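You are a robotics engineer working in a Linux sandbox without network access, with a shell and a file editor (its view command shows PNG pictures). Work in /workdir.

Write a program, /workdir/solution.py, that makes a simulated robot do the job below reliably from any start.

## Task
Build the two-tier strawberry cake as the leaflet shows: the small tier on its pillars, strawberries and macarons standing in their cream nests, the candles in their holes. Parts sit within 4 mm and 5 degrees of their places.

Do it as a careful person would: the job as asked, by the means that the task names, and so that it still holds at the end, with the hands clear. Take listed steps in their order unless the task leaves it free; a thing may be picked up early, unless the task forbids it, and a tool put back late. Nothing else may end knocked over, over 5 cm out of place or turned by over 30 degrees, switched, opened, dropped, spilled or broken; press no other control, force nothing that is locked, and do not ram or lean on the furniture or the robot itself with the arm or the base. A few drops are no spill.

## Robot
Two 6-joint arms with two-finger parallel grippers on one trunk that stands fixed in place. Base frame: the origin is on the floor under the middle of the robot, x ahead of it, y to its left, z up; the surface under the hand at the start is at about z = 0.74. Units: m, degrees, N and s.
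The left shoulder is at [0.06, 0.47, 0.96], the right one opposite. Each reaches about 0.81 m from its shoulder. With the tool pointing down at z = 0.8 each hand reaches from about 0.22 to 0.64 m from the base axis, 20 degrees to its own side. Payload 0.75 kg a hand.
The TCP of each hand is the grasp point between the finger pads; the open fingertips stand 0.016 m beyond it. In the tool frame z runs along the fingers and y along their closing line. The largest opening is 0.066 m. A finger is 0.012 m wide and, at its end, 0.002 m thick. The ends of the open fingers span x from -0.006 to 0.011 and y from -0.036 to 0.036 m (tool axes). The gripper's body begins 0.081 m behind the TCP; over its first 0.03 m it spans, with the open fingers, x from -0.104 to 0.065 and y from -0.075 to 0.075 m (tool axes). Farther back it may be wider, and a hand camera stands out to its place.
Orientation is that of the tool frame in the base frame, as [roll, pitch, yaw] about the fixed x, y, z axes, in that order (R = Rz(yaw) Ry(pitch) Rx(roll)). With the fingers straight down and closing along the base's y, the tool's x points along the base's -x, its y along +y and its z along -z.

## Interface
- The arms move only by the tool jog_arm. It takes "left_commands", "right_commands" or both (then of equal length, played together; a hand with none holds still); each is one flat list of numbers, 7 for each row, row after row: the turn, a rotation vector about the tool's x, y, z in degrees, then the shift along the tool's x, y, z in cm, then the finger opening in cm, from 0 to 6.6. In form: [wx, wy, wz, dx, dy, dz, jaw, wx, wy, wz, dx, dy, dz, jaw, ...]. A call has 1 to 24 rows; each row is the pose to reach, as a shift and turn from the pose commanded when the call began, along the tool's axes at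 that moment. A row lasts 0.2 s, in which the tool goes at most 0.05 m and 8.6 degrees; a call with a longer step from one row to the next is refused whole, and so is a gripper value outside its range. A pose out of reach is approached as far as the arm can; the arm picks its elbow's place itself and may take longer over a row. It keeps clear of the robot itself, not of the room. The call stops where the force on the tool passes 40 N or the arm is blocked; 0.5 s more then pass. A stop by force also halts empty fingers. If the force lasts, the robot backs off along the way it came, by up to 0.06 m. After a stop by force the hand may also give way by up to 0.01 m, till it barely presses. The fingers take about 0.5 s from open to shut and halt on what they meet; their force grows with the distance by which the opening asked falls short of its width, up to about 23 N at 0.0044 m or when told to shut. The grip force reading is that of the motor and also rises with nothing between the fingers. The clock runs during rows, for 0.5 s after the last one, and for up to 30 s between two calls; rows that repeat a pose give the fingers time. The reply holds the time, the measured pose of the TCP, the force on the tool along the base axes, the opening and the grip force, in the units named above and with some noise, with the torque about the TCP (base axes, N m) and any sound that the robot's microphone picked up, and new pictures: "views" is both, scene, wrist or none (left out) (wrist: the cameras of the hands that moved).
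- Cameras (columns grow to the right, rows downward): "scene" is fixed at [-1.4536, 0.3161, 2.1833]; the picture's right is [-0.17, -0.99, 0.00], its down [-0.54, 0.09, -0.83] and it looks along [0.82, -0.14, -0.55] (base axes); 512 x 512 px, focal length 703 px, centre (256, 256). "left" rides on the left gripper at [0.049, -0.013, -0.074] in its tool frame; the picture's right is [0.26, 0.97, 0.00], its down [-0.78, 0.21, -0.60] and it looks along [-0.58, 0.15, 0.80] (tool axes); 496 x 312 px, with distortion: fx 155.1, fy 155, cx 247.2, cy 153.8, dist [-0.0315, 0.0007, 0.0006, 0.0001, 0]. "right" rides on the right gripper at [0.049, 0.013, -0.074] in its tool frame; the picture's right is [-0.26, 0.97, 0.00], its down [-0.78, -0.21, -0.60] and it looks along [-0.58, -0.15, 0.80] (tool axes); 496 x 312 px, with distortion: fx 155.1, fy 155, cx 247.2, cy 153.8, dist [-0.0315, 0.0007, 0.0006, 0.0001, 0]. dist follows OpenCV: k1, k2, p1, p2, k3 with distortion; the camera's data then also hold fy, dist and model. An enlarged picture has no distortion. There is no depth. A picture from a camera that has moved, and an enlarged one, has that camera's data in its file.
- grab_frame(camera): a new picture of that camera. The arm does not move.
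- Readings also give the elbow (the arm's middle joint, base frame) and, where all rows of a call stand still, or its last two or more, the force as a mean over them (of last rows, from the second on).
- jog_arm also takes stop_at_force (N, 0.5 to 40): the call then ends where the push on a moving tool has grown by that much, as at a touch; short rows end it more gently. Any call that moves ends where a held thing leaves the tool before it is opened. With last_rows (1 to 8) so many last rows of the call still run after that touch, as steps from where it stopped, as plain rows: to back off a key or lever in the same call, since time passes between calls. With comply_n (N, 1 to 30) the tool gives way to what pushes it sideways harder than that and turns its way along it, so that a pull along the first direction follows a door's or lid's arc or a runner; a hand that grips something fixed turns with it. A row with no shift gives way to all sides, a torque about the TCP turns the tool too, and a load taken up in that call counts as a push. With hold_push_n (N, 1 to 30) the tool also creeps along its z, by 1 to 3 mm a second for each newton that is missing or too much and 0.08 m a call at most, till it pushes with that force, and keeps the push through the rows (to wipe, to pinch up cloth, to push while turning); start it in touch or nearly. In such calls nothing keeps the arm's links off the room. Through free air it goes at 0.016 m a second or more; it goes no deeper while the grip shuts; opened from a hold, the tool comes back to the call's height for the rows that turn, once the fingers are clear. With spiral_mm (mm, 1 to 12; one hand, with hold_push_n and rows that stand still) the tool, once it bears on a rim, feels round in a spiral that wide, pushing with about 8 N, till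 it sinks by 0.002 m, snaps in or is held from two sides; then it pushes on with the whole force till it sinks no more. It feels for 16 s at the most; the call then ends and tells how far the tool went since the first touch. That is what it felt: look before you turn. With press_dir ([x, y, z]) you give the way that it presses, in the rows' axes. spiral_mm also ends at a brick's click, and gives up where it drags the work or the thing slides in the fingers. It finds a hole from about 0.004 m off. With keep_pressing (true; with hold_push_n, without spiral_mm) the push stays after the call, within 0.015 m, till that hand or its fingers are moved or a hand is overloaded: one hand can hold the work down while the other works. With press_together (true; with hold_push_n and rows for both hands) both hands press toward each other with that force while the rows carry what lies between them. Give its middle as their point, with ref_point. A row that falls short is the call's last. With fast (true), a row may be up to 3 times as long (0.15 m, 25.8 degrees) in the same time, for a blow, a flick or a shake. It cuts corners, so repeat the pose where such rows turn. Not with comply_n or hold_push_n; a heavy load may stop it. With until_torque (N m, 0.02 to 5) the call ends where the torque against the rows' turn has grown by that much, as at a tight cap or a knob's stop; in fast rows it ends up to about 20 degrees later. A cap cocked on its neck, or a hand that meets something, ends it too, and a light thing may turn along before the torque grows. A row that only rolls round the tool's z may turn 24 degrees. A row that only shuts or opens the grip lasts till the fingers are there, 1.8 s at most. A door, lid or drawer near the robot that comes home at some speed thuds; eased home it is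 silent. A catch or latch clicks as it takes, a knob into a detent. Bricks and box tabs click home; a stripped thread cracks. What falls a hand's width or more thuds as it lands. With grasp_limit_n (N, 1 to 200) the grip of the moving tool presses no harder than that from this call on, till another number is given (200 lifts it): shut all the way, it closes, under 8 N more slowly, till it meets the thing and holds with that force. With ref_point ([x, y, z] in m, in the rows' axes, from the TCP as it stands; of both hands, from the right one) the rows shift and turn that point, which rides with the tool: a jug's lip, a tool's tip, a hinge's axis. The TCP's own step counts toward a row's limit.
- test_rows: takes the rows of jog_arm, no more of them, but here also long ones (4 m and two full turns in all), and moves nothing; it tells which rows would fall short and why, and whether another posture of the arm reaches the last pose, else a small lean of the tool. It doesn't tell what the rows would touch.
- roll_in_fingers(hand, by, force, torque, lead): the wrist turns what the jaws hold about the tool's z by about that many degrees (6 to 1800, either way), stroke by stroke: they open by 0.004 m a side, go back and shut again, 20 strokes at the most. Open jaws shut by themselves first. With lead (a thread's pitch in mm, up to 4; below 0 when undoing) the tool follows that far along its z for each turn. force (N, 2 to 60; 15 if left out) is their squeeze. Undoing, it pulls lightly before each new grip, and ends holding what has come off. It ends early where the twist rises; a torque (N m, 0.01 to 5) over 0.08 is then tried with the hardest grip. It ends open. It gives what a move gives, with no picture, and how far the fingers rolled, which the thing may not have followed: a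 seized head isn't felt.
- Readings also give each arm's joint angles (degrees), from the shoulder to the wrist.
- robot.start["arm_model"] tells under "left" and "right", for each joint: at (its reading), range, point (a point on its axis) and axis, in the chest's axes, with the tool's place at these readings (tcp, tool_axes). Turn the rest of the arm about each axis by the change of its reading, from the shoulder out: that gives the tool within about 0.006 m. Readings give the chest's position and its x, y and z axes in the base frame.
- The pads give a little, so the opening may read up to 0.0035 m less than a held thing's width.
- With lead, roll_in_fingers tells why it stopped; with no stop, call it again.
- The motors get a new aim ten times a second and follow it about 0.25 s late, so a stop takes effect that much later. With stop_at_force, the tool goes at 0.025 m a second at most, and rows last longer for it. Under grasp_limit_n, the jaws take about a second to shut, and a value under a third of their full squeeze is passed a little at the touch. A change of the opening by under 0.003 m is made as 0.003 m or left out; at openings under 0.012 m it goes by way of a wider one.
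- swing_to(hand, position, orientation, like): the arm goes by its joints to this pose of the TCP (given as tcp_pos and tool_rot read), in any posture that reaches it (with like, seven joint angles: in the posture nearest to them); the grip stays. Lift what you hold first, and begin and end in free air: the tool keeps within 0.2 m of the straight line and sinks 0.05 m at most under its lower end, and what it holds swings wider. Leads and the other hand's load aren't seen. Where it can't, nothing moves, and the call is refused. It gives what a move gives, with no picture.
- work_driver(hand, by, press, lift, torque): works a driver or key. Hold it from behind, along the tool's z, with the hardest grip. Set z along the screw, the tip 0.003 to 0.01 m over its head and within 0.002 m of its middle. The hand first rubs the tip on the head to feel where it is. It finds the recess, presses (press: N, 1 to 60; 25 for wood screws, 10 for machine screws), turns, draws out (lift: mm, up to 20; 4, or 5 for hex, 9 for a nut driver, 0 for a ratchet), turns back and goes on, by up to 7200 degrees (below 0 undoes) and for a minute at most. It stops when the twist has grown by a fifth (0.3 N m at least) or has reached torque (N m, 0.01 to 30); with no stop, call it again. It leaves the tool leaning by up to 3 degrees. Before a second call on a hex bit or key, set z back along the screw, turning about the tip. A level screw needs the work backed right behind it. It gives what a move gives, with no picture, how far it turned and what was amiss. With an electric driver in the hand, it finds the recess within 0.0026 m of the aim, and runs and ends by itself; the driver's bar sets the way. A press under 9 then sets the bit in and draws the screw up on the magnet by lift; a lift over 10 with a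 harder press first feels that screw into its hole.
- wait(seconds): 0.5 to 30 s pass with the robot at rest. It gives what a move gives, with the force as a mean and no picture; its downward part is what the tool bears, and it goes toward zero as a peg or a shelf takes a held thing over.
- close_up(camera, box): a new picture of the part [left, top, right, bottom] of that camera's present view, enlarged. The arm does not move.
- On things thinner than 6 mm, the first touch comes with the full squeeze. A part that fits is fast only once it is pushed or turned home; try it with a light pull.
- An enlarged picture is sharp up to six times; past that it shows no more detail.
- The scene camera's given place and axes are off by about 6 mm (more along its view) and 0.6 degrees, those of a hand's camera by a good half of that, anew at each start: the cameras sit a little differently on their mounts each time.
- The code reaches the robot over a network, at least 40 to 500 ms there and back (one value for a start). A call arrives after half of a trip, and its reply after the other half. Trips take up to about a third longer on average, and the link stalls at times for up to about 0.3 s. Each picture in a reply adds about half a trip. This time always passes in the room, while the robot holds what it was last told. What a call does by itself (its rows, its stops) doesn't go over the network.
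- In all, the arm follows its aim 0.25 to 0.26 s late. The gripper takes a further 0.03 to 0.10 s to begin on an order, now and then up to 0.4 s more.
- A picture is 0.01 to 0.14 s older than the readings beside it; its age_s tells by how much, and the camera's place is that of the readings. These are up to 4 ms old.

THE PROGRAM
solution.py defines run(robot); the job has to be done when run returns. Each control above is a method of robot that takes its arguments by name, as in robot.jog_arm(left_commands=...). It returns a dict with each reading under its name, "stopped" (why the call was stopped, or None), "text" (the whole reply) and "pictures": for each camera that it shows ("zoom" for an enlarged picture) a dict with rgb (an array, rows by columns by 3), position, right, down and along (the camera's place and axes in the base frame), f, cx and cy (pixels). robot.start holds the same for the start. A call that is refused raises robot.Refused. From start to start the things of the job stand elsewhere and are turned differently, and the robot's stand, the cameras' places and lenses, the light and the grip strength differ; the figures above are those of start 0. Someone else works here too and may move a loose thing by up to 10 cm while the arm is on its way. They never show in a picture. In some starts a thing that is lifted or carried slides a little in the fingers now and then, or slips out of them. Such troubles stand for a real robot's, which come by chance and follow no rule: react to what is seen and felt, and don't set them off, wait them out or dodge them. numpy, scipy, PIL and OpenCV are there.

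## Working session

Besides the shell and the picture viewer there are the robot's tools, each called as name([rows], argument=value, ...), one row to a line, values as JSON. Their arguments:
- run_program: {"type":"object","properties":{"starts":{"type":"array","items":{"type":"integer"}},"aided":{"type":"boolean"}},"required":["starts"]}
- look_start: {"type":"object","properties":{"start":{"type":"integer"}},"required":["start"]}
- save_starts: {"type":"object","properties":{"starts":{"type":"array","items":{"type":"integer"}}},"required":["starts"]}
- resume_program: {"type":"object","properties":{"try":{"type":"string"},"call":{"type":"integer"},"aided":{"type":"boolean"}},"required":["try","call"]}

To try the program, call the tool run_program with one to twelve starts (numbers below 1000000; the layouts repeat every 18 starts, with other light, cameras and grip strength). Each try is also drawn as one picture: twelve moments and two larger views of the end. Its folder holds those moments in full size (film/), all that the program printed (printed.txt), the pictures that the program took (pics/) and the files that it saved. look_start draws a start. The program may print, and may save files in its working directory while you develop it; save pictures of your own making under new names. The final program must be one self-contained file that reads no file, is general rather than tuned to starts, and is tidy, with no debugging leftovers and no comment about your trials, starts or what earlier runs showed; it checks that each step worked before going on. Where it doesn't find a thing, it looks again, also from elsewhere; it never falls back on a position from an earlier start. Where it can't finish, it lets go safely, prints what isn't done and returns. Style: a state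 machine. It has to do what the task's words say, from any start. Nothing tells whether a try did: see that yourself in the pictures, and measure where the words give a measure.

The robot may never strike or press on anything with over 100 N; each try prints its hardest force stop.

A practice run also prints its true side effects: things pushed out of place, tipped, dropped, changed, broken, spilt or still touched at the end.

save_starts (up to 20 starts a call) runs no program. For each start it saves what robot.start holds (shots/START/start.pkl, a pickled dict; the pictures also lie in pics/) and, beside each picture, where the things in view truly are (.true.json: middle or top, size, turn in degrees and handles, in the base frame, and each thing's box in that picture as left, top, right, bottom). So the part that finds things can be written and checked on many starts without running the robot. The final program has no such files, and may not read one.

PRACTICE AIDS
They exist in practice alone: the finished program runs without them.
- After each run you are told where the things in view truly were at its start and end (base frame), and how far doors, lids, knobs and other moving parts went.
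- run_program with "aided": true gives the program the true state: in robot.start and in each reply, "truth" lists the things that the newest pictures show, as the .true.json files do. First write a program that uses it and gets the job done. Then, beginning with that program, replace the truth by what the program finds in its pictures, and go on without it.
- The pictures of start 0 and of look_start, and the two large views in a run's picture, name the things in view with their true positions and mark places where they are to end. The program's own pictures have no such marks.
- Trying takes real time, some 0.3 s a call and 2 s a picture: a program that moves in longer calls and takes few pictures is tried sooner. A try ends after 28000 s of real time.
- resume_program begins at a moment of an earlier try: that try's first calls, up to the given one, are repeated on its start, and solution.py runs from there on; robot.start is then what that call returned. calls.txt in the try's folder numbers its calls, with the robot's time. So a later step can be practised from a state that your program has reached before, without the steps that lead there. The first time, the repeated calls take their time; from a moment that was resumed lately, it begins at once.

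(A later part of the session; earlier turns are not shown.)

```bash
cd /workdir && cat src/20_arm.py src/70_planning.py
```

```text
# ---------------------------------------------------------------------------
# The arms: kinematics, and motion that makes up for sag and joint friction
# ---------------------------------------------------------------------------

UPPER_ARM = np.array([0.0595, 0, 0.3])
FOREARM = 0.3
WRIST_TO_TCP = 0.1998
JOINT_LOW = np.array([-120, -70, 25, -165, 9, -167.0])
JOINT_HIGH = np.array([120, 66, 160, 165, 120, 167.0])
PARK = np.array([0, -35, 110, 0, 85, 0.0])
OPEN = 0.066
SAG = np.array([0, 0.18, 0.22, 1.1, 0.6, 0])             # degrees per N m of weight
FRICTION = np.array([0.28, 0.66, 0.3, 0.1, 0.1, 0.1])   # half the dead band, degrees
RUN_UP = np.array([0.6, 1.1, 0.6, 0.4, 0.6, 0.4])       # a detour long enough to free every joint


class Arm:
    """One arm. Poses and joints are true ones: the readings plus calibrated offsets."""

    def __init__(self, robot, name):
        self.robot, self.name = robot, name
        self.side = 1 if name == 'left' else -1
        self.shoulder = np.array([0.06, 0.47 * self.side, 0.96])
        self.offsets = np.zeros(6)
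        self.load = 0.0                         # kg that hang at the TCP
        self.held = self.grip = None            # the thing in the fingers and its pose in the tool frame
        self.take(robot.start)
        self.stated_mount = invert(self.read_pose) @ camera_pose(robot.start['pictures'][name])
        self.mount = self.stated_mount
        self.lens = robot.start['pictures'][name]
        self.white = np.full(3, 190.0)          # how this camera sees white
        self.jaw = self.width
        self.bias = np.zeros(6)                 # what the model of the sag misses
        self.forget_aim()

    # Kinematics

    def links(self, q):
        """The frames of the six joints and of the tool."""
        q, s = np.asarray(q, float), self.side
        steps = [shift(self.shoulder) @ turn(2, -s * q[..., 0]), turn(1, q[..., 1]),
                 shift(UPPER_ARM) @ turn(1, q[..., 2]), shift(FOREARM * Z) @ turn(2, -s * q[..., 3]),
                 turn(1, q[..., 4]), turn(2, -s * q[..., 5]), shift(WRIST_TO_TCP * Z)]
        frames = steps[:1]
        for step in steps[1:]:
            frames.append(frames[-1] @ step)
        return frames

    def forward(self, q):
        return self.links(q)[-1]

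    def solve(self, T):
        """Joint angles for tool poses; nan where the arm is too short."""
        s, upper = self.side, norm(UPPER_ARM)
        wrist = place_of(T) - WRIST_TO_TCP * axis_of(T) - self.shoulder
        cosine = (norm(wrist) ** 2 - upper ** 2 - FOREARM ** 2) / (2 * upper * FOREARM)
        bend = np.arccos(np.where(np.abs(cosine) <= 1, cosine, np.nan))
        kink = np.arctan2(UPPER_ARM[0], UPPER_ARM[2])
        lean = (np.arctan2(norm(wrist[..., :2]), wrist[..., 2]) - kink
                - np.arctan2(FOREARM * np.sin(bend), upper + FOREARM * np.cos(bend)))
        M = invert(turn(2, heading(wrist)) @ turn(1, np.degrees(lean + bend + kink))) @ T
        return np.degrees(np.stack([
            -s * np.arctan2(wrist[..., 1], wrist[..., 0]), lean, bend + kink,
            -s * np.arctan2(M[..., 1, 2], M[..., 0, 2]), np.arccos(np.clip(M[..., 2, 2], -1, 1)),
            -s * np.arctan2(M[..., 2, 1], -M[..., 2, 0])], -1))

    def within_limits(self, q, slack=0.0):
        read = q - self.offsets
        return np.all((read > JOINT_LOW - slack) & (read < JOINT_HIGH + slack), -1)

    def weight_torques(self, q):
        frames = self.links(q)
        masses = [(1, 0.8, 0.65 * UPPER_ARM), (2, 0.32, 0.105 * Z), (3, 0.41, -0.06 * Z), (4, 0.12, 0.045 * Z),
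                  (5, 0.55, [-0.01, 0, 0.11]), (6, self.load, 0 * Z)]
        torques = np.zeros(np.shape(q))
        for j in range(1, 6):
            axis = frames[j][..., :3, 1] if j in (1, 2, 4) else -self.side * axis_of(frames[j])
            for link, mass, at in masses:
                if link >= j:
                    lever = place_of(frames[link] @ shift(at)) - place_of(frames[j])
                    torques[..., j] += np.sum(np.cross(lever, -9.81 * mass * Z) * axis, -1)
        return torques

    @property
    def q(self):
        return self.read_q + self.offsets

    @property
    def tool(self):
        return self.forward(self.q)

    # Talking to the robot

    def take(self, reply):
        """Keep a reply's readings. The joint angles come rounded; the tool's place refines them."""
        turned = Rotation.from_euler('xyz', reply[self.name + '_tool_rot'], degrees=True)
        self.read_pose = pose(turned.as_matrix(), reply[self.name + '_tcp_pos'])
        self.width = reply[self.name + '_gripper_width']
        self.force = np.array(reply[self.name + '_ft_force'])
        self.read_q = np.delete(np.array(reply[self.name + '_joint angles'], float), 2)
        self.refine(self.read_pose, turn_weight=1)

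    def refine(self, tool, turn_weight):
        weights = np.repeat([1.0, turn_weight], 3)
        here = invert(self.forward(self.read_q))
        slopes = as_nudge(here @ self.forward(self.read_q + 0.01 * np.eye(6))).T / 0.01 * weights[:, None]
        miss = as_nudge(here @ tool) * weights
        self.read_q = self.read_q + np.linalg.solve(slopes.T @ slopes + np.eye(6), slopes.T @ miss)

    def lead(self, read_q):
        """How far the aims must lead the joints to hold them there without the help of friction."""
        return self.bias - SAG * self.weight_torques(read_q)

    def forget_aim(self):
        """The robot has set its own aim (at the start or at a stop): take it to be where the arm is."""
        self.aim = self.read_q + self.lead(self.read_q)
        self.aim_known = False
        self.sense = np.zeros(6)                # which way each joint was last pulled against its friction

    def renew_aim(self):
        """In free air: give the robot an absolute aim, since rows only count from the last one."""
        aim = self.read_q + self.lead(self.read_q)
        T = self.forward(aim)
        angles = Rotation.from_matrix(T[:3, :3]).as_euler('xyz', degrees=True)
        try:
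            self.take(self.robot.swing_to(hand=self.name, position=place_of(T).tolist(),
                                          orientation=angles.tolist(), like=np.insert(aim, 2, 0).tolist()))
        except self.robot.Refused:
            return
        self.aim, self.aim_known = aim, True

    def aims_along(self, path):
        """Aims for a path of true joint angles; they lead each joint by its friction band while it moves."""
        path = np.vstack([path, path[-1]]) - self.offsets
        speed = np.diff(path[:-1], axis=0)
        direction = np.clip(30 * speed / np.maximum(np.abs(speed).max(0), 1e-9), -1, 1)
        direction = np.vstack([direction[:1] / 2, direction, direction[-1:]]) * (np.abs(speed).sum(0) > 0.12)
        self.sense = direction[-1]
        return path + self.lead(path) + FRICTION * direction

    def joints_along(self, tools):
        path = self.solve(tools)
        if not self.within_limits(path, slack=3.5).all() or np.abs(np.diff(path, axis=0)).max() > 25:
            raise Trouble(f'the {self.name} arm cannot follow that line')
        return path

    def follow(self, path, **options):
        follow({self: path}, **options)

    def swing(self, goal):
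        """Move straight in joint space."""
        way = self.forward(np.linspace(self.q, goal, 21))
        steps = as_nudge(invert(way[:-1]) @ way[1:])
        rows = max(norm(steps[:, :3]).max() * 20 / 45, norm(steps[:, 3:]).max() * 20 / 11,
                   np.abs(goal - self.q).max() / 11)
        self.follow(self.q + np.outer(ease(np.linspace(0, 1, int(rows) + 5)), goal - self.q), learn=0.1, fast=True)

    def glide(self, goal, speed=0.04):
        """Move the tool along a straight line."""
        self.follow(self.joints_along(blend(self.tool, goal, soft_shares(self.tool, goal, speed))))

    def miss(self, goal, point=np.zeros(3)):
        return (apply(goal, [point]) - apply(self.tool, [point]))[0]

    def is_primed(self, onward):
        """Whether the joints would take the tool straight on, with none of them left behind by its friction."""
        step = self.solve(shift(0.02 * onward) @ self.tool) - self.q
        lag = np.clip(step, -FRICTION * (1 + self.sense), FRICTION * (1 - self.sense))
        return norm(self.miss(self.forward(self.q + lag))) < 1.2 * MM

    def settle(self, goal, onward=-Z, point=np.zeros(3), within=0.7 * MM):
        """Come to a pose again and again, every joint the way it will go on, till a point of the tool is in line."""
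        q = self.solve(goal)
        run_up = np.where(self.solve(shift(10 * MM * onward) @ goal) > q, -RUN_UP, RUN_UP)
        for learn in (0.8, 0.6, 0.5, 0.4, 0.3, 0.3):
            if norm(np.cross(self.miss(goal, point), onward)) < within and self.is_primed(onward):
                return
            self.follow(np.vstack([np.linspace(self.q, q + run_up, 4),
                                   q + np.outer(np.linspace(1, 0, 9)[1:] ** 1.6, run_up)]), learn=learn)
            within += 0.05 * MM

    def advance(self, step):
        """Shift the aim and nothing else; returns how far the tool fell short of that step."""
        before = self.tool
        shares = ease(np.linspace(0, 1, int(np.sqrt(3 * norm(step) / MM)) + 2))
        path = self.solve(shift(np.outer(np.append(shares[1:], 1), step)) @ before) - self.q
        if not self.within_limits(path + self.q, slack=4).all():
            raise Trouble(f'the {self.name} arm is at the end of its reach')
        sag = self.lead(self.read_q + path) - self.lead(self.read_q)
        send({self: self.aim + path + sag})
        return norm(step) - (place_of(self.tool) - place_of(before)) @ unit(step)

    def relax(self):
        """Stop pushing or pulling."""
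        send({self: [self.read_q + self.lead(self.read_q)] * 2})

    def set_jaw(self, opening, force=None):
        self.jaw = opening
        send({self: [self.aim] * 3}, **({} if force is None else {'grasp_limit_n': force}))

    def look(self, box=(0, 0, 496, 312)):
        """An enlarged picture, with the true pose of the camera."""
        picture = self.robot.close_up(camera=self.name, box=[int(b) for b in box])['pictures']['zoom']
        self.refine(camera_pose(picture) @ invert(self.stated_mount), turn_weight=10)
        return View(picture, self)

    def look_at(self, target, radius):
        """A picture that just holds a ball of that radius."""
        camera, lens = self.tool @ self.mount, self.lens
        seen = apply(invert(camera) @ frame_along(target - place_of(camera), target), radius * circle(12))
        flat = seen[:, :2] / np.maximum(seen[:, 2:], 0.02)
        flat /= 1 - lens.get('dist', [0])[0] * np.sum(flat ** 2, 1, keepdims=True)
        pixels, frame = flat * lens['f'] + [lens['cx'], lens['cy']], np.array(lens['rgb'].shape[1::-1])
        size = frame * np.clip((np.ptp(pixels, axis=0) / frame).max(), 1 / 6, 1)
        corner = np.clip((pixels.min(0) + pixels.max(0) - size) / 2, 0, frame - size)
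        return self.look([*corner, *(corner + size)])


def soft_shares(start, goal, speed):
    """How far along a straight move each row is, with a soft start and end."""
    step = as_nudge(invert(start) @ goal)
    rows = max(norm(step[:3]) * MM / speed / 0.2, norm(step[3:]) / 3, np.sqrt(3 * norm(step[:3])))
    return ease(np.linspace(0, 1, int(rows) + 3))


def send(aims, **options):
    """Play each arm's joint aims as rows, together; raises Trouble where the robot ends the call early."""
    arms, aims = list(aims), list(np.stack(list(aims.values()), 1))
    robot, aim = arms[0].robot, np.array([arm.aim for arm in arms])

    def tools(joints):
        return np.array([arm.forward(q) for arm, q in zip(arms, joints)])

    while aims:
        rows, begin = [], tools(aim)
        while aims and len(rows) < 24:
            steps = as_nudge(invert(tools(aim)) @ tools(aims[0]))
            size = max(norm(steps[:, :3]).max() / 47, norm(steps[:, 3:]).max() / 8.2) / (3 if options.get('fast') else 1)
            aim = aims.pop(0) if size <= 1 else aim + (aims[0] - aim) / np.ceil(size + 0.1)
            row = as_nudge(invert(begin) @ tools(aim))
            rows.append(np.column_stack([row[:, 3:], row[:, :3] / 10, [min(arm.jaw * 100, 6.6) for arm in arms]]))
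        commands = {arm.name + '_commands': own.ravel().tolist() for arm, own in zip(arms, np.swapaxes(rows, 0, 1))}
        try:
            reply = robot.jog_arm(**commands, **options)
            fault = reply['stopped'] or ('out of reach' in reply['text'] and 'out of reach')
        except robot.Refused as refusal:
            reply, fault = None, f'refused ({refusal})'
        for arm, own in zip(arms, aim):
            arm.aim = own
            if reply:
                arm.take(reply)
            if fault:
                arm.forget_aim()
        if fault:
            raise Trouble(f'a move ended early: {fault}')


def follow(paths, learn=0.25, **options):
    """Move arms through true joint angles, beginning at the present ones. The last miss refines their models."""
    send({arm: arm.aims_along(path) for arm, path in paths.items()}, **options)
    for arm, path in paths.items():
        arm.bias += learn * (np.abs(arm.sense) > 0.3) * np.clip(path[-1] - arm.q, -0.8, 0.8)


def camera_pose(picture):
    u, _, v = np.linalg.svd(np.stack([picture['right'], picture['down'], picture['along']], 1))
    return pose(u @ v, picture['position'])
# ---------------------------------------------------------------------------
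# Choosing the arm, the grip and the way for a part
# ---------------------------------------------------------------------------

PAD = 0.003 * X         # the middle of the fingers' ends, in the tool frame
SPARE = 0.013           # how much wider than a part the fingers open beside it
STAND_OFF = 0.05
HOVER = 0.014
REGRIP = 4              # what it costs to set a part down on its way


class Grips:
    """Ways to hold a shape: poses of the tool in its frame, with the widths held and what speaks against each."""

    def __init__(self, shape, *kinds):
        self.turns = shape.turns
        self.tool, self.width, self.cost = (np.concatenate(column) for column in zip(*kinds))

    def plain(self, limit):
        """The tool poses, widths and costs of the grips that cost less than a limit, from all sides."""
        keep, turns = self.cost < limit, self.turns[::2]
        return ((turns[:, None] @ self.tool[keep]).reshape(-1, 4, 4), np.tile(self.width[keep], len(turns)),
                np.tile(self.cost[keep], len(turns)))


def side_grips(shape, heights, tilts, depths, cost=0):
    """The fingers close across the part's axis. The first height and the first depth are the best."""
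    height, tilt, roll, depth = combinations(np.array(heights) * MM, tilts, (0, 180), np.array(depths) * MM)
    tool = shift(np.outer(height, Z)) @ turn(1, 180 - tilt) @ turn(2, roll) @ shift(-np.outer(depth, Z) - PAD)
    cost += np.abs(height / MM - heights[0]) / 15 + np.abs(depth / MM - depths[0]) / 6 + ((tilt - 35) / 50) ** 2
    return tool, 2 * shape.radius_at(height), cost


def face_grips(depths):
    side, depth = combinations((90, -90), np.array(depths) * MM)
    return turn(0, side) @ shift(-np.outer(depth, Z) - PAD), np.full(len(side), 0.02), np.abs(depth / MM - depths[0]) / 6


def handle_grips():
    """The fingers close on the edges of a handle; the hand leans outward, best with its camera over the tier."""
    side, lean, roll = combinations((0, 180), np.arange(0, 68, 7.5), (0, 180))
    tool = turn(2, side) @ shift([0.08125, 0, -0.035]) @ turn(1, 180 + lean) @ turn(2, roll) @ shift(-0.008 * Z - PAD)
    return tool, np.full(len(side), 0.028), roll / 120 + np.abs(lean - 45) / 60


GRIPS = {shape: Grips(shape, *kinds) for shape, *kinds in [
    (SMALL_TIER, handle_grips()),
    (PILLAR, side_grips(PILLAR, (88, 96), np.arange(15, 125, 7.5), (6, 12))),
    (STRAWBERRY, side_grips(STRAWBERRY, (16, 19), np.arange(0, 125, 7.5), (10, 12))),
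    (MACARON, face_grips((9, 11, 13)), side_grips(MACARON, (0,), np.arange(20, 161, 10), (11,), cost=4)),
    (CANDLE, side_grips(CANDLE, (38, 50), np.arange(15, 125, 7.5), (7, 13)))]}


def way_back(tool):
    """The direction in which the open hand comes and goes: between backward and upward, along the fingers' faces."""
    back, across = Z - axis_of(tool), tool[..., :3, 1]
    return unit(back - across * np.sum(back * across, -1, keepdims=True))


def awkwardness(q):
    return (np.maximum(40 - q[..., 2], 0) / 7 + np.maximum(28 - q[..., 4], 0) / 9
            + (q[..., 3] / 100) ** 2 + (q[..., 5] / 160) ** 4)


def stance_costs(world, arm, part, tools, widths, rise, ignore=()):
    """What speaks against each tool pose at a part: the open hand must come and go, the shut one rise and sink."""
    back, beside = way_back(tools), widths + SPARE
    moves = [(0 * back, beside), (0.016 * back, beside), (0.033 * back, beside),
             (STAND_OFF * back, beside + SPARE), (rise / 2 * Z + 0 * back, widths), (rise * Z + 0 * back, widths)]
    q = np.array([arm.solve(shift(step) @ tools) for step, _ in moves])
    good = np.flatnonzero(np.all(arm.within_limits(q) & (np.abs(q - q[0]).max(-1) < 45), 0))
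    gaps, loose_gaps = np.full((2, len(tools)), -1.0)
    gaps[good] = loose_gaps[good] = FAR
    for k, (_, openings) in enumerate(moves):
        spheres = body_spheres(arm, q[k, good], openings[good])
        gaps[good] = np.minimum(gaps[good], world.clearance(spheres, ignore=(part, *ignore)))
        if k < 4:
            gaps[good] = np.minimum(gaps[good], (part.distance(spheres[..., :3]) - spheres[..., 3]).min(-1) + MM)
        loose_gaps[good] = np.minimum(loose_gaps[good], world.clutter_clearance(spheres))
        good = good[(gaps[good] > MM) & (loose_gaps[good] > 0)]
    costs = np.full(len(tools), np.inf)
    costs[good] = (awkwardness(q[:, good]).max(0) + np.maximum(6 - gaps[good] / MM, 0) ** 2 / 4
                   + np.maximum(2 - loose_gaps[good] / 0.01, 0) ** 2)
    return costs


def best_stances(world, arm, part, rise, ignore=()):
    """For each grip: the least cost around the part's axis, and that tool pose in the part's frame."""
    grips, turns = GRIPS[part.shape], part.shape.turns
    local = turns[:, None] @ grips.tool
    costs = stance_costs(world, arm, part, (part.pose @ local).reshape(-1, 4, 4), np.tile(grips.width, len(turns)),
                         rise, ignore).reshape(len(turns), -1)
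    return costs.min(0), local[costs.argmin(0), np.arange(len(grips.tool))]


def rise_from(part):
    """How far a part must rise to come free."""
    return HOVER + (part.seat.depth if part.seat else 0.018 if part.at_home and part.shape.rack else 0.007)


class Move:
    """One arm takes a part to a seat."""

    def __init__(self, cost, arm, part, seat, part_pose, pick, place, width):
        self.cost, self.arm, self.part, self.seat = cost, arm, part, seat
        self.part_pose, self.pick, self.place, self.width = part_pose, pick, place, width
        self.goal = None                        # the tool's pose as it lets go
        tool = part_pose @ pick
        self.postures = arm.solve(shift(np.outer([STAND_OFF, 0], way_back(tool))) @ tool)       # before and at the part


def table_stages(world, part):
    """Free spots on the table, near a part and before the robot, with each way in which the part can rest there."""
    points = lattice((0.26, -0.44, TABLE + 0.004), (0.62, 0.44, TABLE + 0.004), 0.02).reshape(-1, 3)
    gaps = [thing.distance(points) for thing in world.things if thing is not part]
    room = np.minimum(np.min(gaps + [world.clutter_clearance(as_spheres(points[:, None]))], 0), 0.09)
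    wishes = part.middle[:2], (0.33, 0), (0.4, 0.25), (0.4, -0.25)
    spots = dict.fromkeys(np.argmax(room - 0.25 * norm(points[:, :2] - wish)) for wish in wishes)
    return [Seat(part.shape, None, shift([*points[k, :2], TABLE]) @ rest, 0) for k in spots for rest in part.shape.rests
            if room[k] > part.shape.size]


class Planner:
    """Plans moves in the world as it is now. It shuns the stances that have failed before."""

    def __init__(self, world, failures):
        self.world, self.failures, self.known = world, failures, {}

    def stances(self, arm, part, T, rise):
        key = arm, T.tobytes(), rise, norm(part.middle - place_of(T)) < 0.2 and part
            costs, local = best_stances(self.world, arm, Thing(part.shape, T), rise, ignore=(part,))
            for tool in self.failures:
                gap = as_nudge(invert(tool) @ T @ local)
                costs += 3 * (norm(gap[:, :3]) < 25) * (norm(gap[:, 3:]) < 20)
            self.known[key] = costs, local

    def direct(self, part, seat, source=None):
        """The best move of a part to a seat, from where it is or from another seat; None if there is none."""
        shape, starts, best = part.shape, [source.pose if source else part.pose], None
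        if shape.flips:
            starts.append(starts[0] @ shift(2 * shape.middle) @ turn(0, 180))
        for arm, start in product(self.world.arms, starts):
            place_costs, places = self.stances(arm, part, seat.pose, seat.depth + HOVER)
            if np.isfinite(place_costs).any():
                pick_costs, picks = self.stances(arm, part, start, source.depth + HOVER if source else rise_from(part))
                costs = GRIPS[shape].cost + pick_costs + place_costs
                k = np.argmin(costs)
                if costs[k] < cost_of(best):
                    best = Move(costs[k], arm, part, seat, start, picks[k], places[k], GRIPS[shape].width[k])
        return best

    def staged(self, part, seat, stages):
        """The first move of the best way to a seat that leads over one or two stages, with the cost of the whole way."""
        last = {stage: cost_of(self.direct(part, seat, stage)) for stage in stages}
        good = sorted((stage for stage in stages if last[stage] < np.inf), key=last.get)[:8]
        moves = [move for move in (self.direct(part, stage) for stage in stages if stage is not part.seat) if move]
        for move in moves:
            detours = [cost_of(self.direct(part, stage, move.seat)) + REGRIP + last[stage] for stage in good]
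            move.cost += REGRIP + min([last[move.seat], *detours])
        return min((move for move in moves if move.cost < np.inf), key=cost_of, default=None)


def cost_of(plan):
    return plan.cost if plan else np.inf


def plan_filling(planner, seat, loose, handed_on, other_seats):
    """The next move toward filling a seat. Parts on the cake or in the way of the tiers are used up first."""
    cake = planner.world.cake

    def best(moves):
        return min(filter(None, moves), default=None, key=lambda move: (
            move.cost - 20 * max(0.35 - norm(move.part.middle[:2] - [0.35, cake.middle[1] - 0.05]), 0)
            - 8 * (cake.distance(move.part.middle) < 0.05)))

    moves = [planner.direct(part, seat) for part in loose + handed_on]
    for move in filter(None, moves[len(loose):]):
        move.cost += REGRIP
    move = best(moves)
    for stages in (lambda part: other_seats, lambda part: other_seats + table_stages(planner.world, part)):
        if cost_of(move) > 2 * REGRIP and not (move and move.part in handed_on):
            move = best([move, *(planner.staged(part, seat, stages(part)) for part in loose)])
    return move
```

```bash
cd /workdir && cat src/10_geometry.py src/60_search.py; cat dev/devtools.py dev/off.py dev/e4.py dev/build.sh
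```

```text
import copy
from collections import Counter
from contextlib import contextmanager
from itertools import product

import cv2
import numpy as np
from scipy import ndimage
from scipy.optimize import least_squares
from scipy.spatial.transform import Rotation

X, Y, Z = np.eye(3)
MM = 0.001


class Trouble(Exception):
    """A step did not work; the state machine decides how to go on."""


# ---------------------------------------------------------------------------
# Poses (4 x 4 matrices; metres and degrees; most helpers work on stacks)
# ---------------------------------------------------------------------------

def norm(v):
    return np.sqrt(np.einsum('...i,...i', v, v))


def unit(v):
    return v / np.maximum(norm(v), 1e-12)[..., None]


def pose(rotation=np.eye(3), position=np.zeros(3)):
    rotation, position = np.asarray(rotation, float), np.asarray(position, float)
    T = np.zeros(np.broadcast_shapes(rotation.shape[:-2], position.shape[:-1]) + (4, 4))
    T[..., :3, :3], T[..., :3, 3], T[..., 3, 3] = rotation, position, 1
    return T


def shift(position):
    return pose(position=position)


def turn(axis, degrees):
    """Turn about the x, y or z axis (axis = 0, 1, 2)."""
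    angle = np.radians(degrees)
    i, j = (axis + 1) % 3, (axis + 2) % 3
    T = np.zeros(np.shape(angle) + (4, 4))
    T[..., axis, axis] = T[..., 3, 3] = 1
    T[..., i, i] = T[..., j, j] = np.cos(angle)
    T[..., j, i], T[..., i, j] = np.sin(angle), -np.sin(angle)
    return T


def invert(T):
    back = np.swapaxes(T[..., :3, :3], -1, -2)
    return pose(back, -(back @ T[..., :3, 3:])[..., 0])


def apply(T, points):
    """Points [n, 3] carried by each of the poses T: [..., n, 3]."""
    return np.asarray(points, float) @ np.swapaxes(T[..., :3, :3], -1, -2) + T[..., None, :3, 3]


def place_of(T):
    return T[..., :3, 3]


def axis_of(T):
    return T[..., :3, 2]


def nudge(x):
    """Pose from a shift in mm and a rotation vector in degrees."""
    x = np.asarray(x, float)
    return pose(Rotation.from_rotvec(x[..., 3:], degrees=True).as_matrix(), x[..., :3] * MM)


def as_nudge(T):
    turned = Rotation.from_matrix(T[..., :3, :3]).as_rotvec(degrees=True)
    return np.concatenate([place_of(T) / MM, turned], -1)


def blend(A, B, t):
    """Poses on the straight way from A to B."""
    return A @ nudge(np.multiply.outer(t, as_nudge(invert(A) @ B)))


def frame_along(axis, position=np.zeros(3)):
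    """A frame whose z is the axis and whose y is level."""
    axis = unit(np.asarray(axis, float))
    side = np.cross(Z, axis)
    side = unit(np.where(norm(side)[..., None] < 1e-6, Y, side))
    return pose(np.stack([np.cross(side, axis), side, axis], -1), position)


def angle_between(a, b):
    return np.degrees(np.arccos(np.clip(np.sum(unit(a) * unit(b), -1), -1, 1)))


def heading(v):
    return np.degrees(np.arctan2(v[..., 1], v[..., 0]))


def circle(count, start=0.0):
    angle = np.radians(start) + np.arange(count) * 2 * np.pi / count
    return np.stack([np.cos(angle), np.sin(angle), 0 * angle], -1)


def combinations(*choices):
    return [c.ravel() for c in np.meshgrid(*choices, indexing='ij')]


def lattice(low, high, cell):
    return np.stack(np.meshgrid(*[np.arange(a, b + cell / 2, cell) for a, b in zip(low, high)], indexing='ij'), -1)


def as_spheres(points, radius=0.0):
    return np.concatenate([points, np.full(points.shape[:-1] + (1,), radius)], -1)


def ease(t):
    return t * t * (3 - 2 * t)
# ---------------------------------------------------------------------------
# Finding things in pictures
# ---------------------------------------------------------------------------

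def directions(spacing):
    """Unit vectors all around, about that many degrees apart."""
    tilts = np.linspace(0, 180, int(180 / spacing) + 1)
    return np.vstack([np.sin(tilt) * circle(int(np.sin(tilt) * 360 / spacing) + 1) + np.cos(tilt) * Z
                      for tilt in np.radians(tilts)])


def likely_poses(shape, views, low, high, axes, cell):
    """Poses in a box, best first, at which the shape is filled with its colour and the space around it is not."""
    points = lattice(low - shape.size / 2 * np.array([1, 1, 0]), high + shape.size / 2, cell).astype(np.float32)
    colour = vote(views, shape.materials[0], points)
    radius, z = shape.pieces[0].T
    centre = (z[0] + z[-1]) / 2 * Z
    rings = [(np.interp(level, z, radius), level * Z - centre) for level in np.linspace(z[0], z[-1], 9)[1:-1]]
    core = np.vstack([max(r - 0.003, 0.001) * circle(4, 40 * k) + at for k, (r, at) in enumerate(rings)])
    halo = np.vstack([(r + 0.009) * circle(4, 40 * k) + at for k, (r, at) in enumerate(rings)])
    promise = colour - 0.5 * ndimage.uniform_filter(colour, int((4 * radius.max() + 0.02) / cell))
    promise *= np.all((points >= low) & (points <= high), -1)
    seeds = np.argsort(-promise, axis=None)[:min(np.sum(promise > 0.25), 4000)]
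    seeds = np.column_stack(np.unravel_index(seeds, promise.shape))
    frames = frame_along(axes)

    def mean_colour(offsets):
        cells = np.clip(seeds[:, None] + np.round(offsets / cell).astype(int), 0, np.array(colour.shape) - 1)
        return colour[cells[..., 0], cells[..., 1], cells[..., 2]].mean(1)

    scores = np.array([mean_colour(apply(T, core)) - 0.6 * mean_colour(apply(T, halo)) for T in frames])
    order = np.argsort(-scores.max(0))[:np.sum(scores.max(0) > 0.2)]
    return shift(points[tuple(seeds[order].T)]) @ frames[scores.argmax(0)[order]] @ shift(-centre)


def best_views(views, shape, T, count=6):
    shown = [view for view in views if view.shows(apply(T, shape.skin)).mean() > 0.5]
    return sorted(shown, key=lambda view: norm(place_of(view.camera) - place_of(T)) / view.f)[:count]


def fit_at_home(shape, guess, views, reach=6.0):
    """Fit a part that stands as parts do at the start: in its rack, or upright on the table or the board."""
    return Fit(shape, guess, views, (5, 5, 0.7, 1, 1, 10), reach, floor=TABLE + (shape.rack.top if shape.rack else 0))


def fit_anyhow(world, shape, guess, views):
    """The part near a guess and how well it fits: at home if that explains the pictures about as well."""
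    views, middle = best_views(views, shape, guess), apply(guess, [shape.middle])[0]
    core = np.mean(shape.pieces[0][[0, -1], 1]) * Z
    turns = turn(0, [0] if shape.flips else [0, 180])
    if shape is STRAWBERRY:
        turns = invert(pose(guess[:3, :3])) @ turn(2, np.arange(0, 360, 60)) @ turn(1, 100)
    fits = [Fit(shape, start, views, (6, 6, 6, 25, 25, 25), reach=6) for start in guess @ shift(core) @ turns @ shift(-core)]
    loose = max(fits, key=lambda fit: fit.support)
    height = shape.home if shape.rack else world.ground(middle)
    home = fit_at_home(shape, shift([*middle[:2], height]) @ turn(2, heading(axis_of(loose.pose))) @ turn(1, shape.tilt), views)
    if home.support + 0.06 > loose.support:
        return Thing(shape, home.pose, at_home=True), home.support + 0.06
    return Thing(shape, loose.pose), loose.support


def find_parts(world, shape, views, low, high, count):
    """Up to count parts in a box that aren't known yet, the surest first."""
    def is_new(poses):
        spheres = as_spheres(apply(poses, [shape.middle]))
        letdowns = np.sum(norm(spheres[..., :3] - np.reshape(world.phantoms, (-1, 3))) < 0.015, -1)
        return ((world.clearance(spheres, ignore=world.racks) > 0.4 * min(shape.pieces[0][:, 0].max(), 0.01))
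                & (world.clutter_clearance(spheres) > -0.012) & (letdowns < 2))

    axes = np.vstack([Z, directions(14 if shape.size > 0.03 else 40)])
    poses = likely_poses(shape, views, low, high, axes, 0.005 if norm(high - low) > 0.5 else 0.004)
    poses, found = poses[is_new(poses)], []
    while len(poses) and len(found) < 2 * count + 2:
        thing, support = fit_anyhow(world, shape, poses[0], views)
        found.append((support * is_new(thing.pose[None])[0], thing))
        middles = apply(poses, [shape.middle])[:, 0]
        poses = poses[(Thing(shape, poses[0]).distance(middles) > 0.012) & (thing.distance(middles) > 0.012)]
    parts = []
    for support, thing in sorted(found, key=lambda entry: -entry[0]):
        if support > 0.55 and all(other.distance(thing.middle) > 0.004 for other in parts):
            parts.append(thing)
    return parts[:count]


def find_small_tier(world, views):
    """Its pose on the table."""
    poses = likely_poses(SMALL_TIER, views, np.array([0.2, -0.56, 0.775]), np.array([0.8, 0.56, 0.785]), Z[None], 0.008)
    places = place_of(poses[world.cake.distance(place_of(poses)) > 0.05])
    for _ in range(4):
        if len(places):
            fit = fit_small_tier(shift([*places[0, :2], TABLE - SMALL_TIER.foot]), views)
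            if fit.support > 0.5:
                return fit.pose
            places = places[norm(places - places[0]) > 0.03]
    raise Trouble('the small tier is nowhere to be seen')


def fit_small_tier(guess, views):
    """The dark holes and the pale handles tell how it is turned; then its edges are fitted."""
    views = best_views(views, SMALL_TIER, guess)
    guess = Fit(SMALL_TIER, guess, views, (8, 8, 1, 0.01, 0.01, 0.01), reach=8).pose
    poses = guess @ turn(2, np.arange(0, 360, 3))
    handles = np.array([[x, y, z] for x, z in ((81, -25), (-81, -25), (73, -48), (-73, -48)) for y in (-9, 0, 9)]) * MM
    score = (vote(views, Tones.hole, apply(poses, place_of(CANDLE_HOLES) - MM * Z)).mean(1)
             + vote(views, Tones.white, apply(poses, handles)).mean(1))
    return Fit(SMALL_TIER, poses[np.argmax(score)], views, (4, 4, 1, 0.3, 0.3, 5), reach=3)


def find_boards(views, cake):
    """The white board that the strawberries came on: the largest white patch that wood surrounds."""
    cell = 0.005
    points = lattice((0.2, -0.6, TABLE + BOARD_HEIGHT), (0.8, 0.6, TABLE + BOARD_HEIGHT), cell)[:, :, 0]
    white = (vote(views, Tones.white, points) + vote(views, Tones.berry, points) > 0.6) & (cake.distance(points) > 0.015)
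    labels, count = ndimage.label(ndimage.binary_opening(white, np.ones((7, 7))))
    boards = []
    for patch in (labels == k + 1 for k in range(count)):
        border = ndimage.binary_dilation(patch, iterations=4) & ~ndimage.binary_dilation(patch, iterations=2)
        if patch.sum() * cell ** 2 > 0.012 and np.mean(vote(views, Tones.wood, points[border]) > 0.4) > 0.65:
            centre, size, yaw = cv2.minAreaRect(np.float32(points[patch][:, :2]))
            half = np.array(size) / 2 / MM + 4
            boards.append(Thing(Block((*-half, 0), (*half, BOARD_HEIGHT / MM)), shift([*centre, TABLE]) @ turn(2, yaw)))
    return boards


def carve_clutter(views, things):
    """Space is free where a camera saw the table or a known thing through it. The rest is jars and the like."""
    free = GRID[..., 2] > TABLE + TALLEST
    for view in views:
        tones = Tones(view.rgb)
        known = np.any([view.cover(apply(thing.pose, thing.shape.skin)) for thing in things], 0)
        ours = np.max([tones.white(), tones.icing(), tones.berry(), tones.macaron(), tones.candle()], 0)
        explained = ndimage.uniform_filter(np.float32(tones.wood() + known * ours > 0.5), 5)
        seen_through, shown = view.read_image(explained, GRID)
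        free |= shown & (seen_through > 0.8)
    standing = ~free & (np.cumsum(~free, 2) > 0.6 * np.arange(1, free.shape[2] + 1))
    heights = ndimage.grey_opening((standing * (GRID[..., 2] - TABLE + GRID_CELL / 2)).max(2), 3)
    return GRID[..., 2] - TABLE < np.where(heights > 0.05, ndimage.grey_dilation(heights, 3), -1)[..., None]
import pickle, time, traceback, io, os, glob
np.set_printoptions(precision=1,suppress=True,linewidth=200)
LOG=open('dbg.txt','w'); PK=open('log.pkl','wb'); RB=None; RESUME=None; STOP=None; SAVED={}
def dbg(*a): print(*a,file=LOG,flush=True)
def keep(*x): pickle.dump(x,PK); PK.flush()
def pack(v):
    if id(v.rgb) not in SAVED: SAVED.clear(); SAVED[id(v.rgb)]=(v.rgb,cv2.imencode('.jpg',np.uint8(np.clip(v.rgb*150,0,255)),[cv2.IMWRITE_JPEG_QUALITY,98,cv2.IMWRITE_JPEG_SAMPLING_FACTOR,cv2.IMWRITE_JPEG_SAMPLING_FACTOR_444])[1])
    return dict(rgb=SAVED[id(v.rgb)][1],clear=cv2.imencode('.png',v.clear)[1],f=v.f,centre=v.centre,camera=v.camera)
def mm(p): return '(%d,%d,%d)'%tuple(np.round(np.asarray(p)*1000))
def D(T): return '(%d,%d,%d°)'%(T[0,3]*1000,T[1,3]*1000,heading(T[:3,0]))
def true_error(w,part):
    T=truth(RB.truth,'small' if part.shape is SMALL_TIER else part.shape.name); tier=part.seat.tier
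    c=truth(RB.truth,'large' if tier is w.cake else 'small')
    if T and c:
        base=np.array(c[0]['centre'])+(.035 if tier is w.cake else .027)*Z
        want=base+apply(part.seat.pose,[part.shape.middle])[0]-place_of(tier.pose)
        t=min(T,key=lambda t:norm(t['centre']-want)); dbg('   TRUE',(t['centre']-want)*1000,t.get('tilt'),(t['yaw']-c[0]['yaw']+45)%90-45 if part.shape is SMALL_TIER else '')
def note(what,*a):
    n=RB.calls if RB else 0
    if what=='STATE':
        b,name=a; w=b.world; m=b.move; h=b.haul; t=RB.last.get('time_s')
        if name=='choose':
            checkpoint(b,str(n))
            if STOP and STOP(b): raise SystemExit
            if m and m.part.seat and m.part in w.things: true_error(w,m.part)
        elif name=='reach': dbg(f'MOVE [{n}] t{t:.0f}',m.part.shape.name,m.arm.name,'c%.1f'%m.cost,mm(m.part.middle),'->',mm(m.seat.entry),'tilt %d/%d'%(angle_between(axis_of(m.part_pose@m.pick),-Z),angle_between(axis_of(m.seat.pose@m.place),-Z)),'' if m.seat.tier else 'STAGE')
        elif name=='take_tier': dbg(f'HAUL [{n}] t{t:.0f}',h.tier.shape.name,'c%.1f'%h.cost,*[D(T) for T in h.way],'seat' if h.seat else '',[(x.arm.name,round(angle_between(axis_of(x.part_pose@x.pick),-Z))) for x in h.holds])
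        elif name not in('grasp','carry','insert','release','check','slide_tier','carry_tier','leave_tier'): dbg(f'>{name} [{n}] t{t:.0f}')
        if name=='finish':
            for p in w.things:
                if p.seat and RB.truth: true_error(w,p)
    elif what=='views': keep('views',n,[pack(v) for v in a[0]])
    elif what=='found':
        p=a[0]; T=truth(RB.truth0+list(RB.truth),p.shape.name); dbg(f' [{n}] found',p.shape.name,mm(p.middle),'home' if p.at_home else 'tilt %d'%angle_between(axis_of(p.pose),Z),'err %d'%(min(norm(t['centre']-p.middle) for t in T)*1000) if T else '')
    elif what=='TROUBLE': dbg(f'TROUBLE [{n}]',*a,[f'{f.name}' for f in traceback.extract_tb(a[1].__traceback__)][1:])
    elif a and isinstance(a[0],Fit):
        f=a[0]; fr=a[2] if len(a)>2 else shift(apply(a[1],[f.shape.middle])[0]); d=as_nudge(invert(fr)@f.pose@invert(a[1])@fr)
        dbg(f' [{n}]',what,'sup %.2f'%f.support,f.shown.astype(int),f.matched.astype(int),d.round(1))
        keep('fit',n,what,f.shape.name,f.pose,a[1],[pack(v) for v in f.views])
    else: dbg(f' [{n}]',what,*[np.round(x,4) if isinstance(x,float) else x for x in a if not(isinstance(x,np.ndarray) and x.ndim>1)])
_fi=Fit.__init__
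def _init(s,shape,guess,views,*a,**k): _fi(s,shape,guess,views,*a,**k); s.shape=shape; s.views=views
Fit.__init__=_init
class Rec:
    def __init__(s,robot):
        s.r=robot; s.T={}; s.start=robot.start; s.Refused=robot.Refused; s.last=robot.start; s.calls=0; s.truth=[]; s.truth0=list(robot.start.get('truth',[]))
    def __getattr__(s,n):
        def f(**k):
            t=time.time(); s.calls+=1; r=getattr(s.r,n)(**k); s.T[n]=s.T.get(n,0)+np.array([1,time.time()-t])
            keep('call',s.calls,n,k,{x:y for x,y in r.items() if x!='pictures'})
            if 'time_s' in r: s.last=r
            if r.get('truth'): s.truth=r['truth']
            if r.get('stopped') or any(x in r['text'].lower() for x in ('thud','click','crack','heard','sound')): dbg('   !!',s.calls,n,r.get('stopped'),[l for l in r['text'].split('\n') if any(x in l.lower() for x in ('thud','click','crack','heard','sound'))])
            return r
        return f
def _ids():
    G=globals(); ids={id(v):k for k,v in G.items() if isinstance(v,(Solid,Block,Rec)) or (isinstance(v,type) and v.__module__==Arm.__module__)}
    ids.update({id(p.rack):k+'.rack' for k,p in G.items() if isinstance(p,Part) and p.rack}); return ids
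def checkpoint(obj,name):
    ids=_ids(); import gzip
    class P(pickle.Pickler):
        def persistent_id(s,o): return ids.get(id(o))
    tr,obj.trouble=obj.trouble,None
    with gzip.open(f'cp_{name}.pkl','wb',1) as f: P(f).dump((RB.calls,obj))
    obj.trouble=tr
def restore(path):
    import gzip
    class U(pickle.Unpickler):
        def persistent_load(s,k): return eval(k,globals())
    RB.calls,obj=U((gzip.open if open(path,'rb').read(2)==b'\x1f\x8b' else open)(path,'rb')).load(); return obj
def truth(r,name): return [t for t in r if name in t['name']]
def run(robot):
    global RB
    RB=rb=Rec(robot); t0=time.time()
    try:
        if robot.start['time_s']>5:
            b=RESUME(rb) if callable(RESUME) else next(restore(p) for p,t in RESUME if abs(t-robot.start['time_s'])<.6)
            cal=Builder.calibrate; Builder.calibrate=lambda s:setattr(Builder,'calibrate',cal) or s.choose
        else: b=Builder(rb)
        b.run()
    except SystemExit: pass
    except Exception: dbg(traceback.format_exc()); print(traceback.format_exc()[-200:])
    dbg('real',round(time.time()-t0),'cpu',round(time.process_time()),'sim',rb.last.get('time_s'),rb.T); LOG.close()
import pickle,sys,glob,time,os
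sys.path.insert(0,'/workdir/dev'); from lib import *; from mont import mont
np.set_printoptions(precision=2,suppress=True,linewidth=200)
def load(run,start=''):
    log=pickle.load(open(glob.glob(f'/workdir/runs/{run:03d}_start{start}*/log.pkl')[0],'rb'))
    s0=log[0][2] if 'left' in log[0][2]['pictures'] and 'right' in log[0][2]['pictures'] else pickle.load(open(f'/workdir/shots/{int(start or 0)%18}/start.pkl','rb'))
    class RB: start=s0
    return log,{h:Arm(RB,h) for h in('left','right')}
def views(log,arms):
    for i,(n,k,r) in enumerate(log[1:]):
        if 'left_tcp_pos' in r:
            for a in arms.values(): a.take(r)
        if n=='cal':
            for h,a in arms.items(): a.offsets,a.mount,a.white=r['arms'][h]
        if n=='close_up' and k['camera']!='scene':
            a=arms[k['camera']]; p=r['pictures']['zoom']; a.refine(camera_pose(p)@invert(a.stated_mount),10); v=View(p,a); v.i=i+1; v.raw=p['rgb']; v.tag=next((x[1] for x in log[i+1::-1] if x[0]=='tag'),None); yield v
def draw(v,shape=None,T=None,im=None,col=(0,255,0),z=2):
    if im is None:
        im=np.clip(v.rgb*200,0,255).astype(np.uint8)[...,::-1].copy(); c,_=cv2.findContours(v.clear,cv2.RETR_LIST,cv2.CHAIN_APPROX_NONE); cv2.drawContours(im,c,-1,(0,200,255),1); im=cv2.resize(im,None,fx=z,fy=z,interpolation=cv2.INTER_CUBIC)
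    if shape is not None:
        cam=invert(T)@v.camera; p,n,k=shape.outline(place_of(cam))
        for u in v.project(p,cam)[0]:
            if np.abs(u).max()<2000: cv2.circle(im,tuple(np.round((u*z-.5)*16).astype(int)),14,col,-1,cv2.LINE_AA,4)
    return im
def truth(r,name): return [t for t in r['truth'] if name in t['name']]
def show(ims,cols,size=None):
    mont(ims,cols,'/workdir/dev/m.png',size)
if os.path.exists('/workdir/dev/m.png'): os.remove('/workdir/dev/m.png')
def rect(v,O,u,w,us,ws,ppm=6,grid=10):
    U,W=np.meshgrid(np.arange(us[0],us[1],1/ppm),np.arange(ws[1],ws[0],-1/ppm))
    px,_=v.project(O+U[...,None]*MM*u+W[...,None]*MM*w); im=np.clip(v.sample(v.rgb,px)*200,0,255).astype(np.uint8)[...,::-1].copy(); ov=im.copy()
    for a in range(-300,301,grid):
        x=int(round((a-us[0])*ppm)); y=int(round((ws[1]-a)*ppm))
        cv2.line(ov,(x,0),(x,9999),(0,255,255),1); cv2.line(ov,(0,y),(9999,y),(0,255,255),1)
        cv2.putText(im,str(a),(x+1,10),0,.35,(0,0,0),1); cv2.putText(im,str(a),(1,y-1),0,.35,(0,0,0),1)
    return cv2.addWeighted(im,.78,ov,.22,0)
def side(v,O,us,ws,ppm=6,grid=10):
    u=unit(np.cross(O-place_of(v.camera),Z)); return rect(v,O,u,Z,us,ws,ppm,grid)
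def tagged(run,s):
    log,arms=load(run,s); V={}
    for v in views(log,arms):
        if v.tag: V.setdefault(v.tag[0],[]).append(v)
    return log,arms,V
SHAPES={s.name:s for s in (LARGE_TIER,SMALL_TIER,*PARTS)}
def fits(run,start,what='',lo=0,hi=1e9):
    log=pickle.load(open(glob.glob(f'/workdir/runs/{run:03d}_start{start}*/log.pkl')[0],'rb')); out=[]
    for n,k,r in log:
        if n=='fit' and any(k.startswith(x) for x in what.split(',')) and lo<=r['n']<=hi:
            vs=[]
            for d in r['views']:
                v=View.__new__(View); v.__dict__=dict(d); v.rgb=np.float32(v.rgb); vs.append(v)
            out.append((k,r['n'],SHAPES[r['shape']],r['pose'],vs))
    return out
def crop(v,sh,T,label='',size=330):
    im=draw(v,sh,T); u=v.project(apply(T,sh.skin))[0]*2; c=(u.min(0)+u.max(0))/2; h=min(np.ptp(u,axis=0).max()*.62+12,max(im.shape[:2])/2)
    c=np.clip(c,0,im.shape[1::-1]); k=size/(2*h); im=cv2.warpAffine(im,np.array([[k,0,size/2-k*c[0]],[0,k,size/2-k*c[1]]]),(size,size),flags=cv2.INTER_AREA if k<1 else cv2.INTER_LINEAR)
    cv2.putText(im,label,(3,14),0,.5,(255,255,0),1); return im
import lib as _lib, types
def restore(run,start,name):
    class U(pickle.Unpickler):
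        def persistent_load(s,k): return None if k=='RB' else eval(k,vars(_lib))
    return U(open(glob.glob(f'/workdir/runs/{run:03d}_start{start}*/cp_{name}.pkl')[0],'rb')).load()[1]
def cmap(w,k=4):
    H=(w.clutter<0).sum(2); im=cv2.resize(cv2.applyColorMap(np.clip(H*15,0,255).astype(np.uint8),cv2.COLORMAP_JET)[::-1,::-1],None,fx=k,fy=k,interpolation=cv2.INTER_NEAREST)
    for th in w.things[3:]: cv2.circle(im,(int((.755-th.middle[1])*k*100),int((.945-th.middle[0])*k*100)),int(getattr(th.shape,'radius',.003)*k*100),(255,255,255),1)
    return im
def RESUME(rb):
    w=restore('/workdir/runs/027_start0/cp_strawberry.pkl'); b=Builder.__new__(Builder); W=World; 
    globals()['World']=lambda r:w; b.__init__(rb); globals()['World']=W
    w.cake_origin=place_of(w.cake.pose); w.phantoms=[]; b.steps=leaflet(w.cake,w.small_tier); w.seats=sum(b.steps,[]); w.small_tier.at_home=False
    for a in w.arms: a.load=0.
    for p in w.things:
        if p.seat: p.seat=min((s for s in w.seats if s.shape is p.shape),key=lambda s:norm(place_of(s.pose)-place_of(p.pose))); p.seat.part=p
        p.measured=p.shape is not STRAWBERRY
    return b
#!/bin/bash
# usage: dev/build.sh [experiment.py]  -> solution.py
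cd /workdir; python3 - "$@" <<'P'
import glob,sys
parts=[open(f).read().strip('\n') for f in sorted(glob.glob('src/*.py'))]
lib='\n\n\n'.join(parts)+'\n'
open('dev/lib.py','w').write(lib)
if len(sys.argv)>1: lib+='\n\n'+open('dev/devtools.py').read()+'\n\n'+open(sys.argv[1]).read()
open('solution.py','w').write(lib); compile(lib,'solution.py','exec')
P
```

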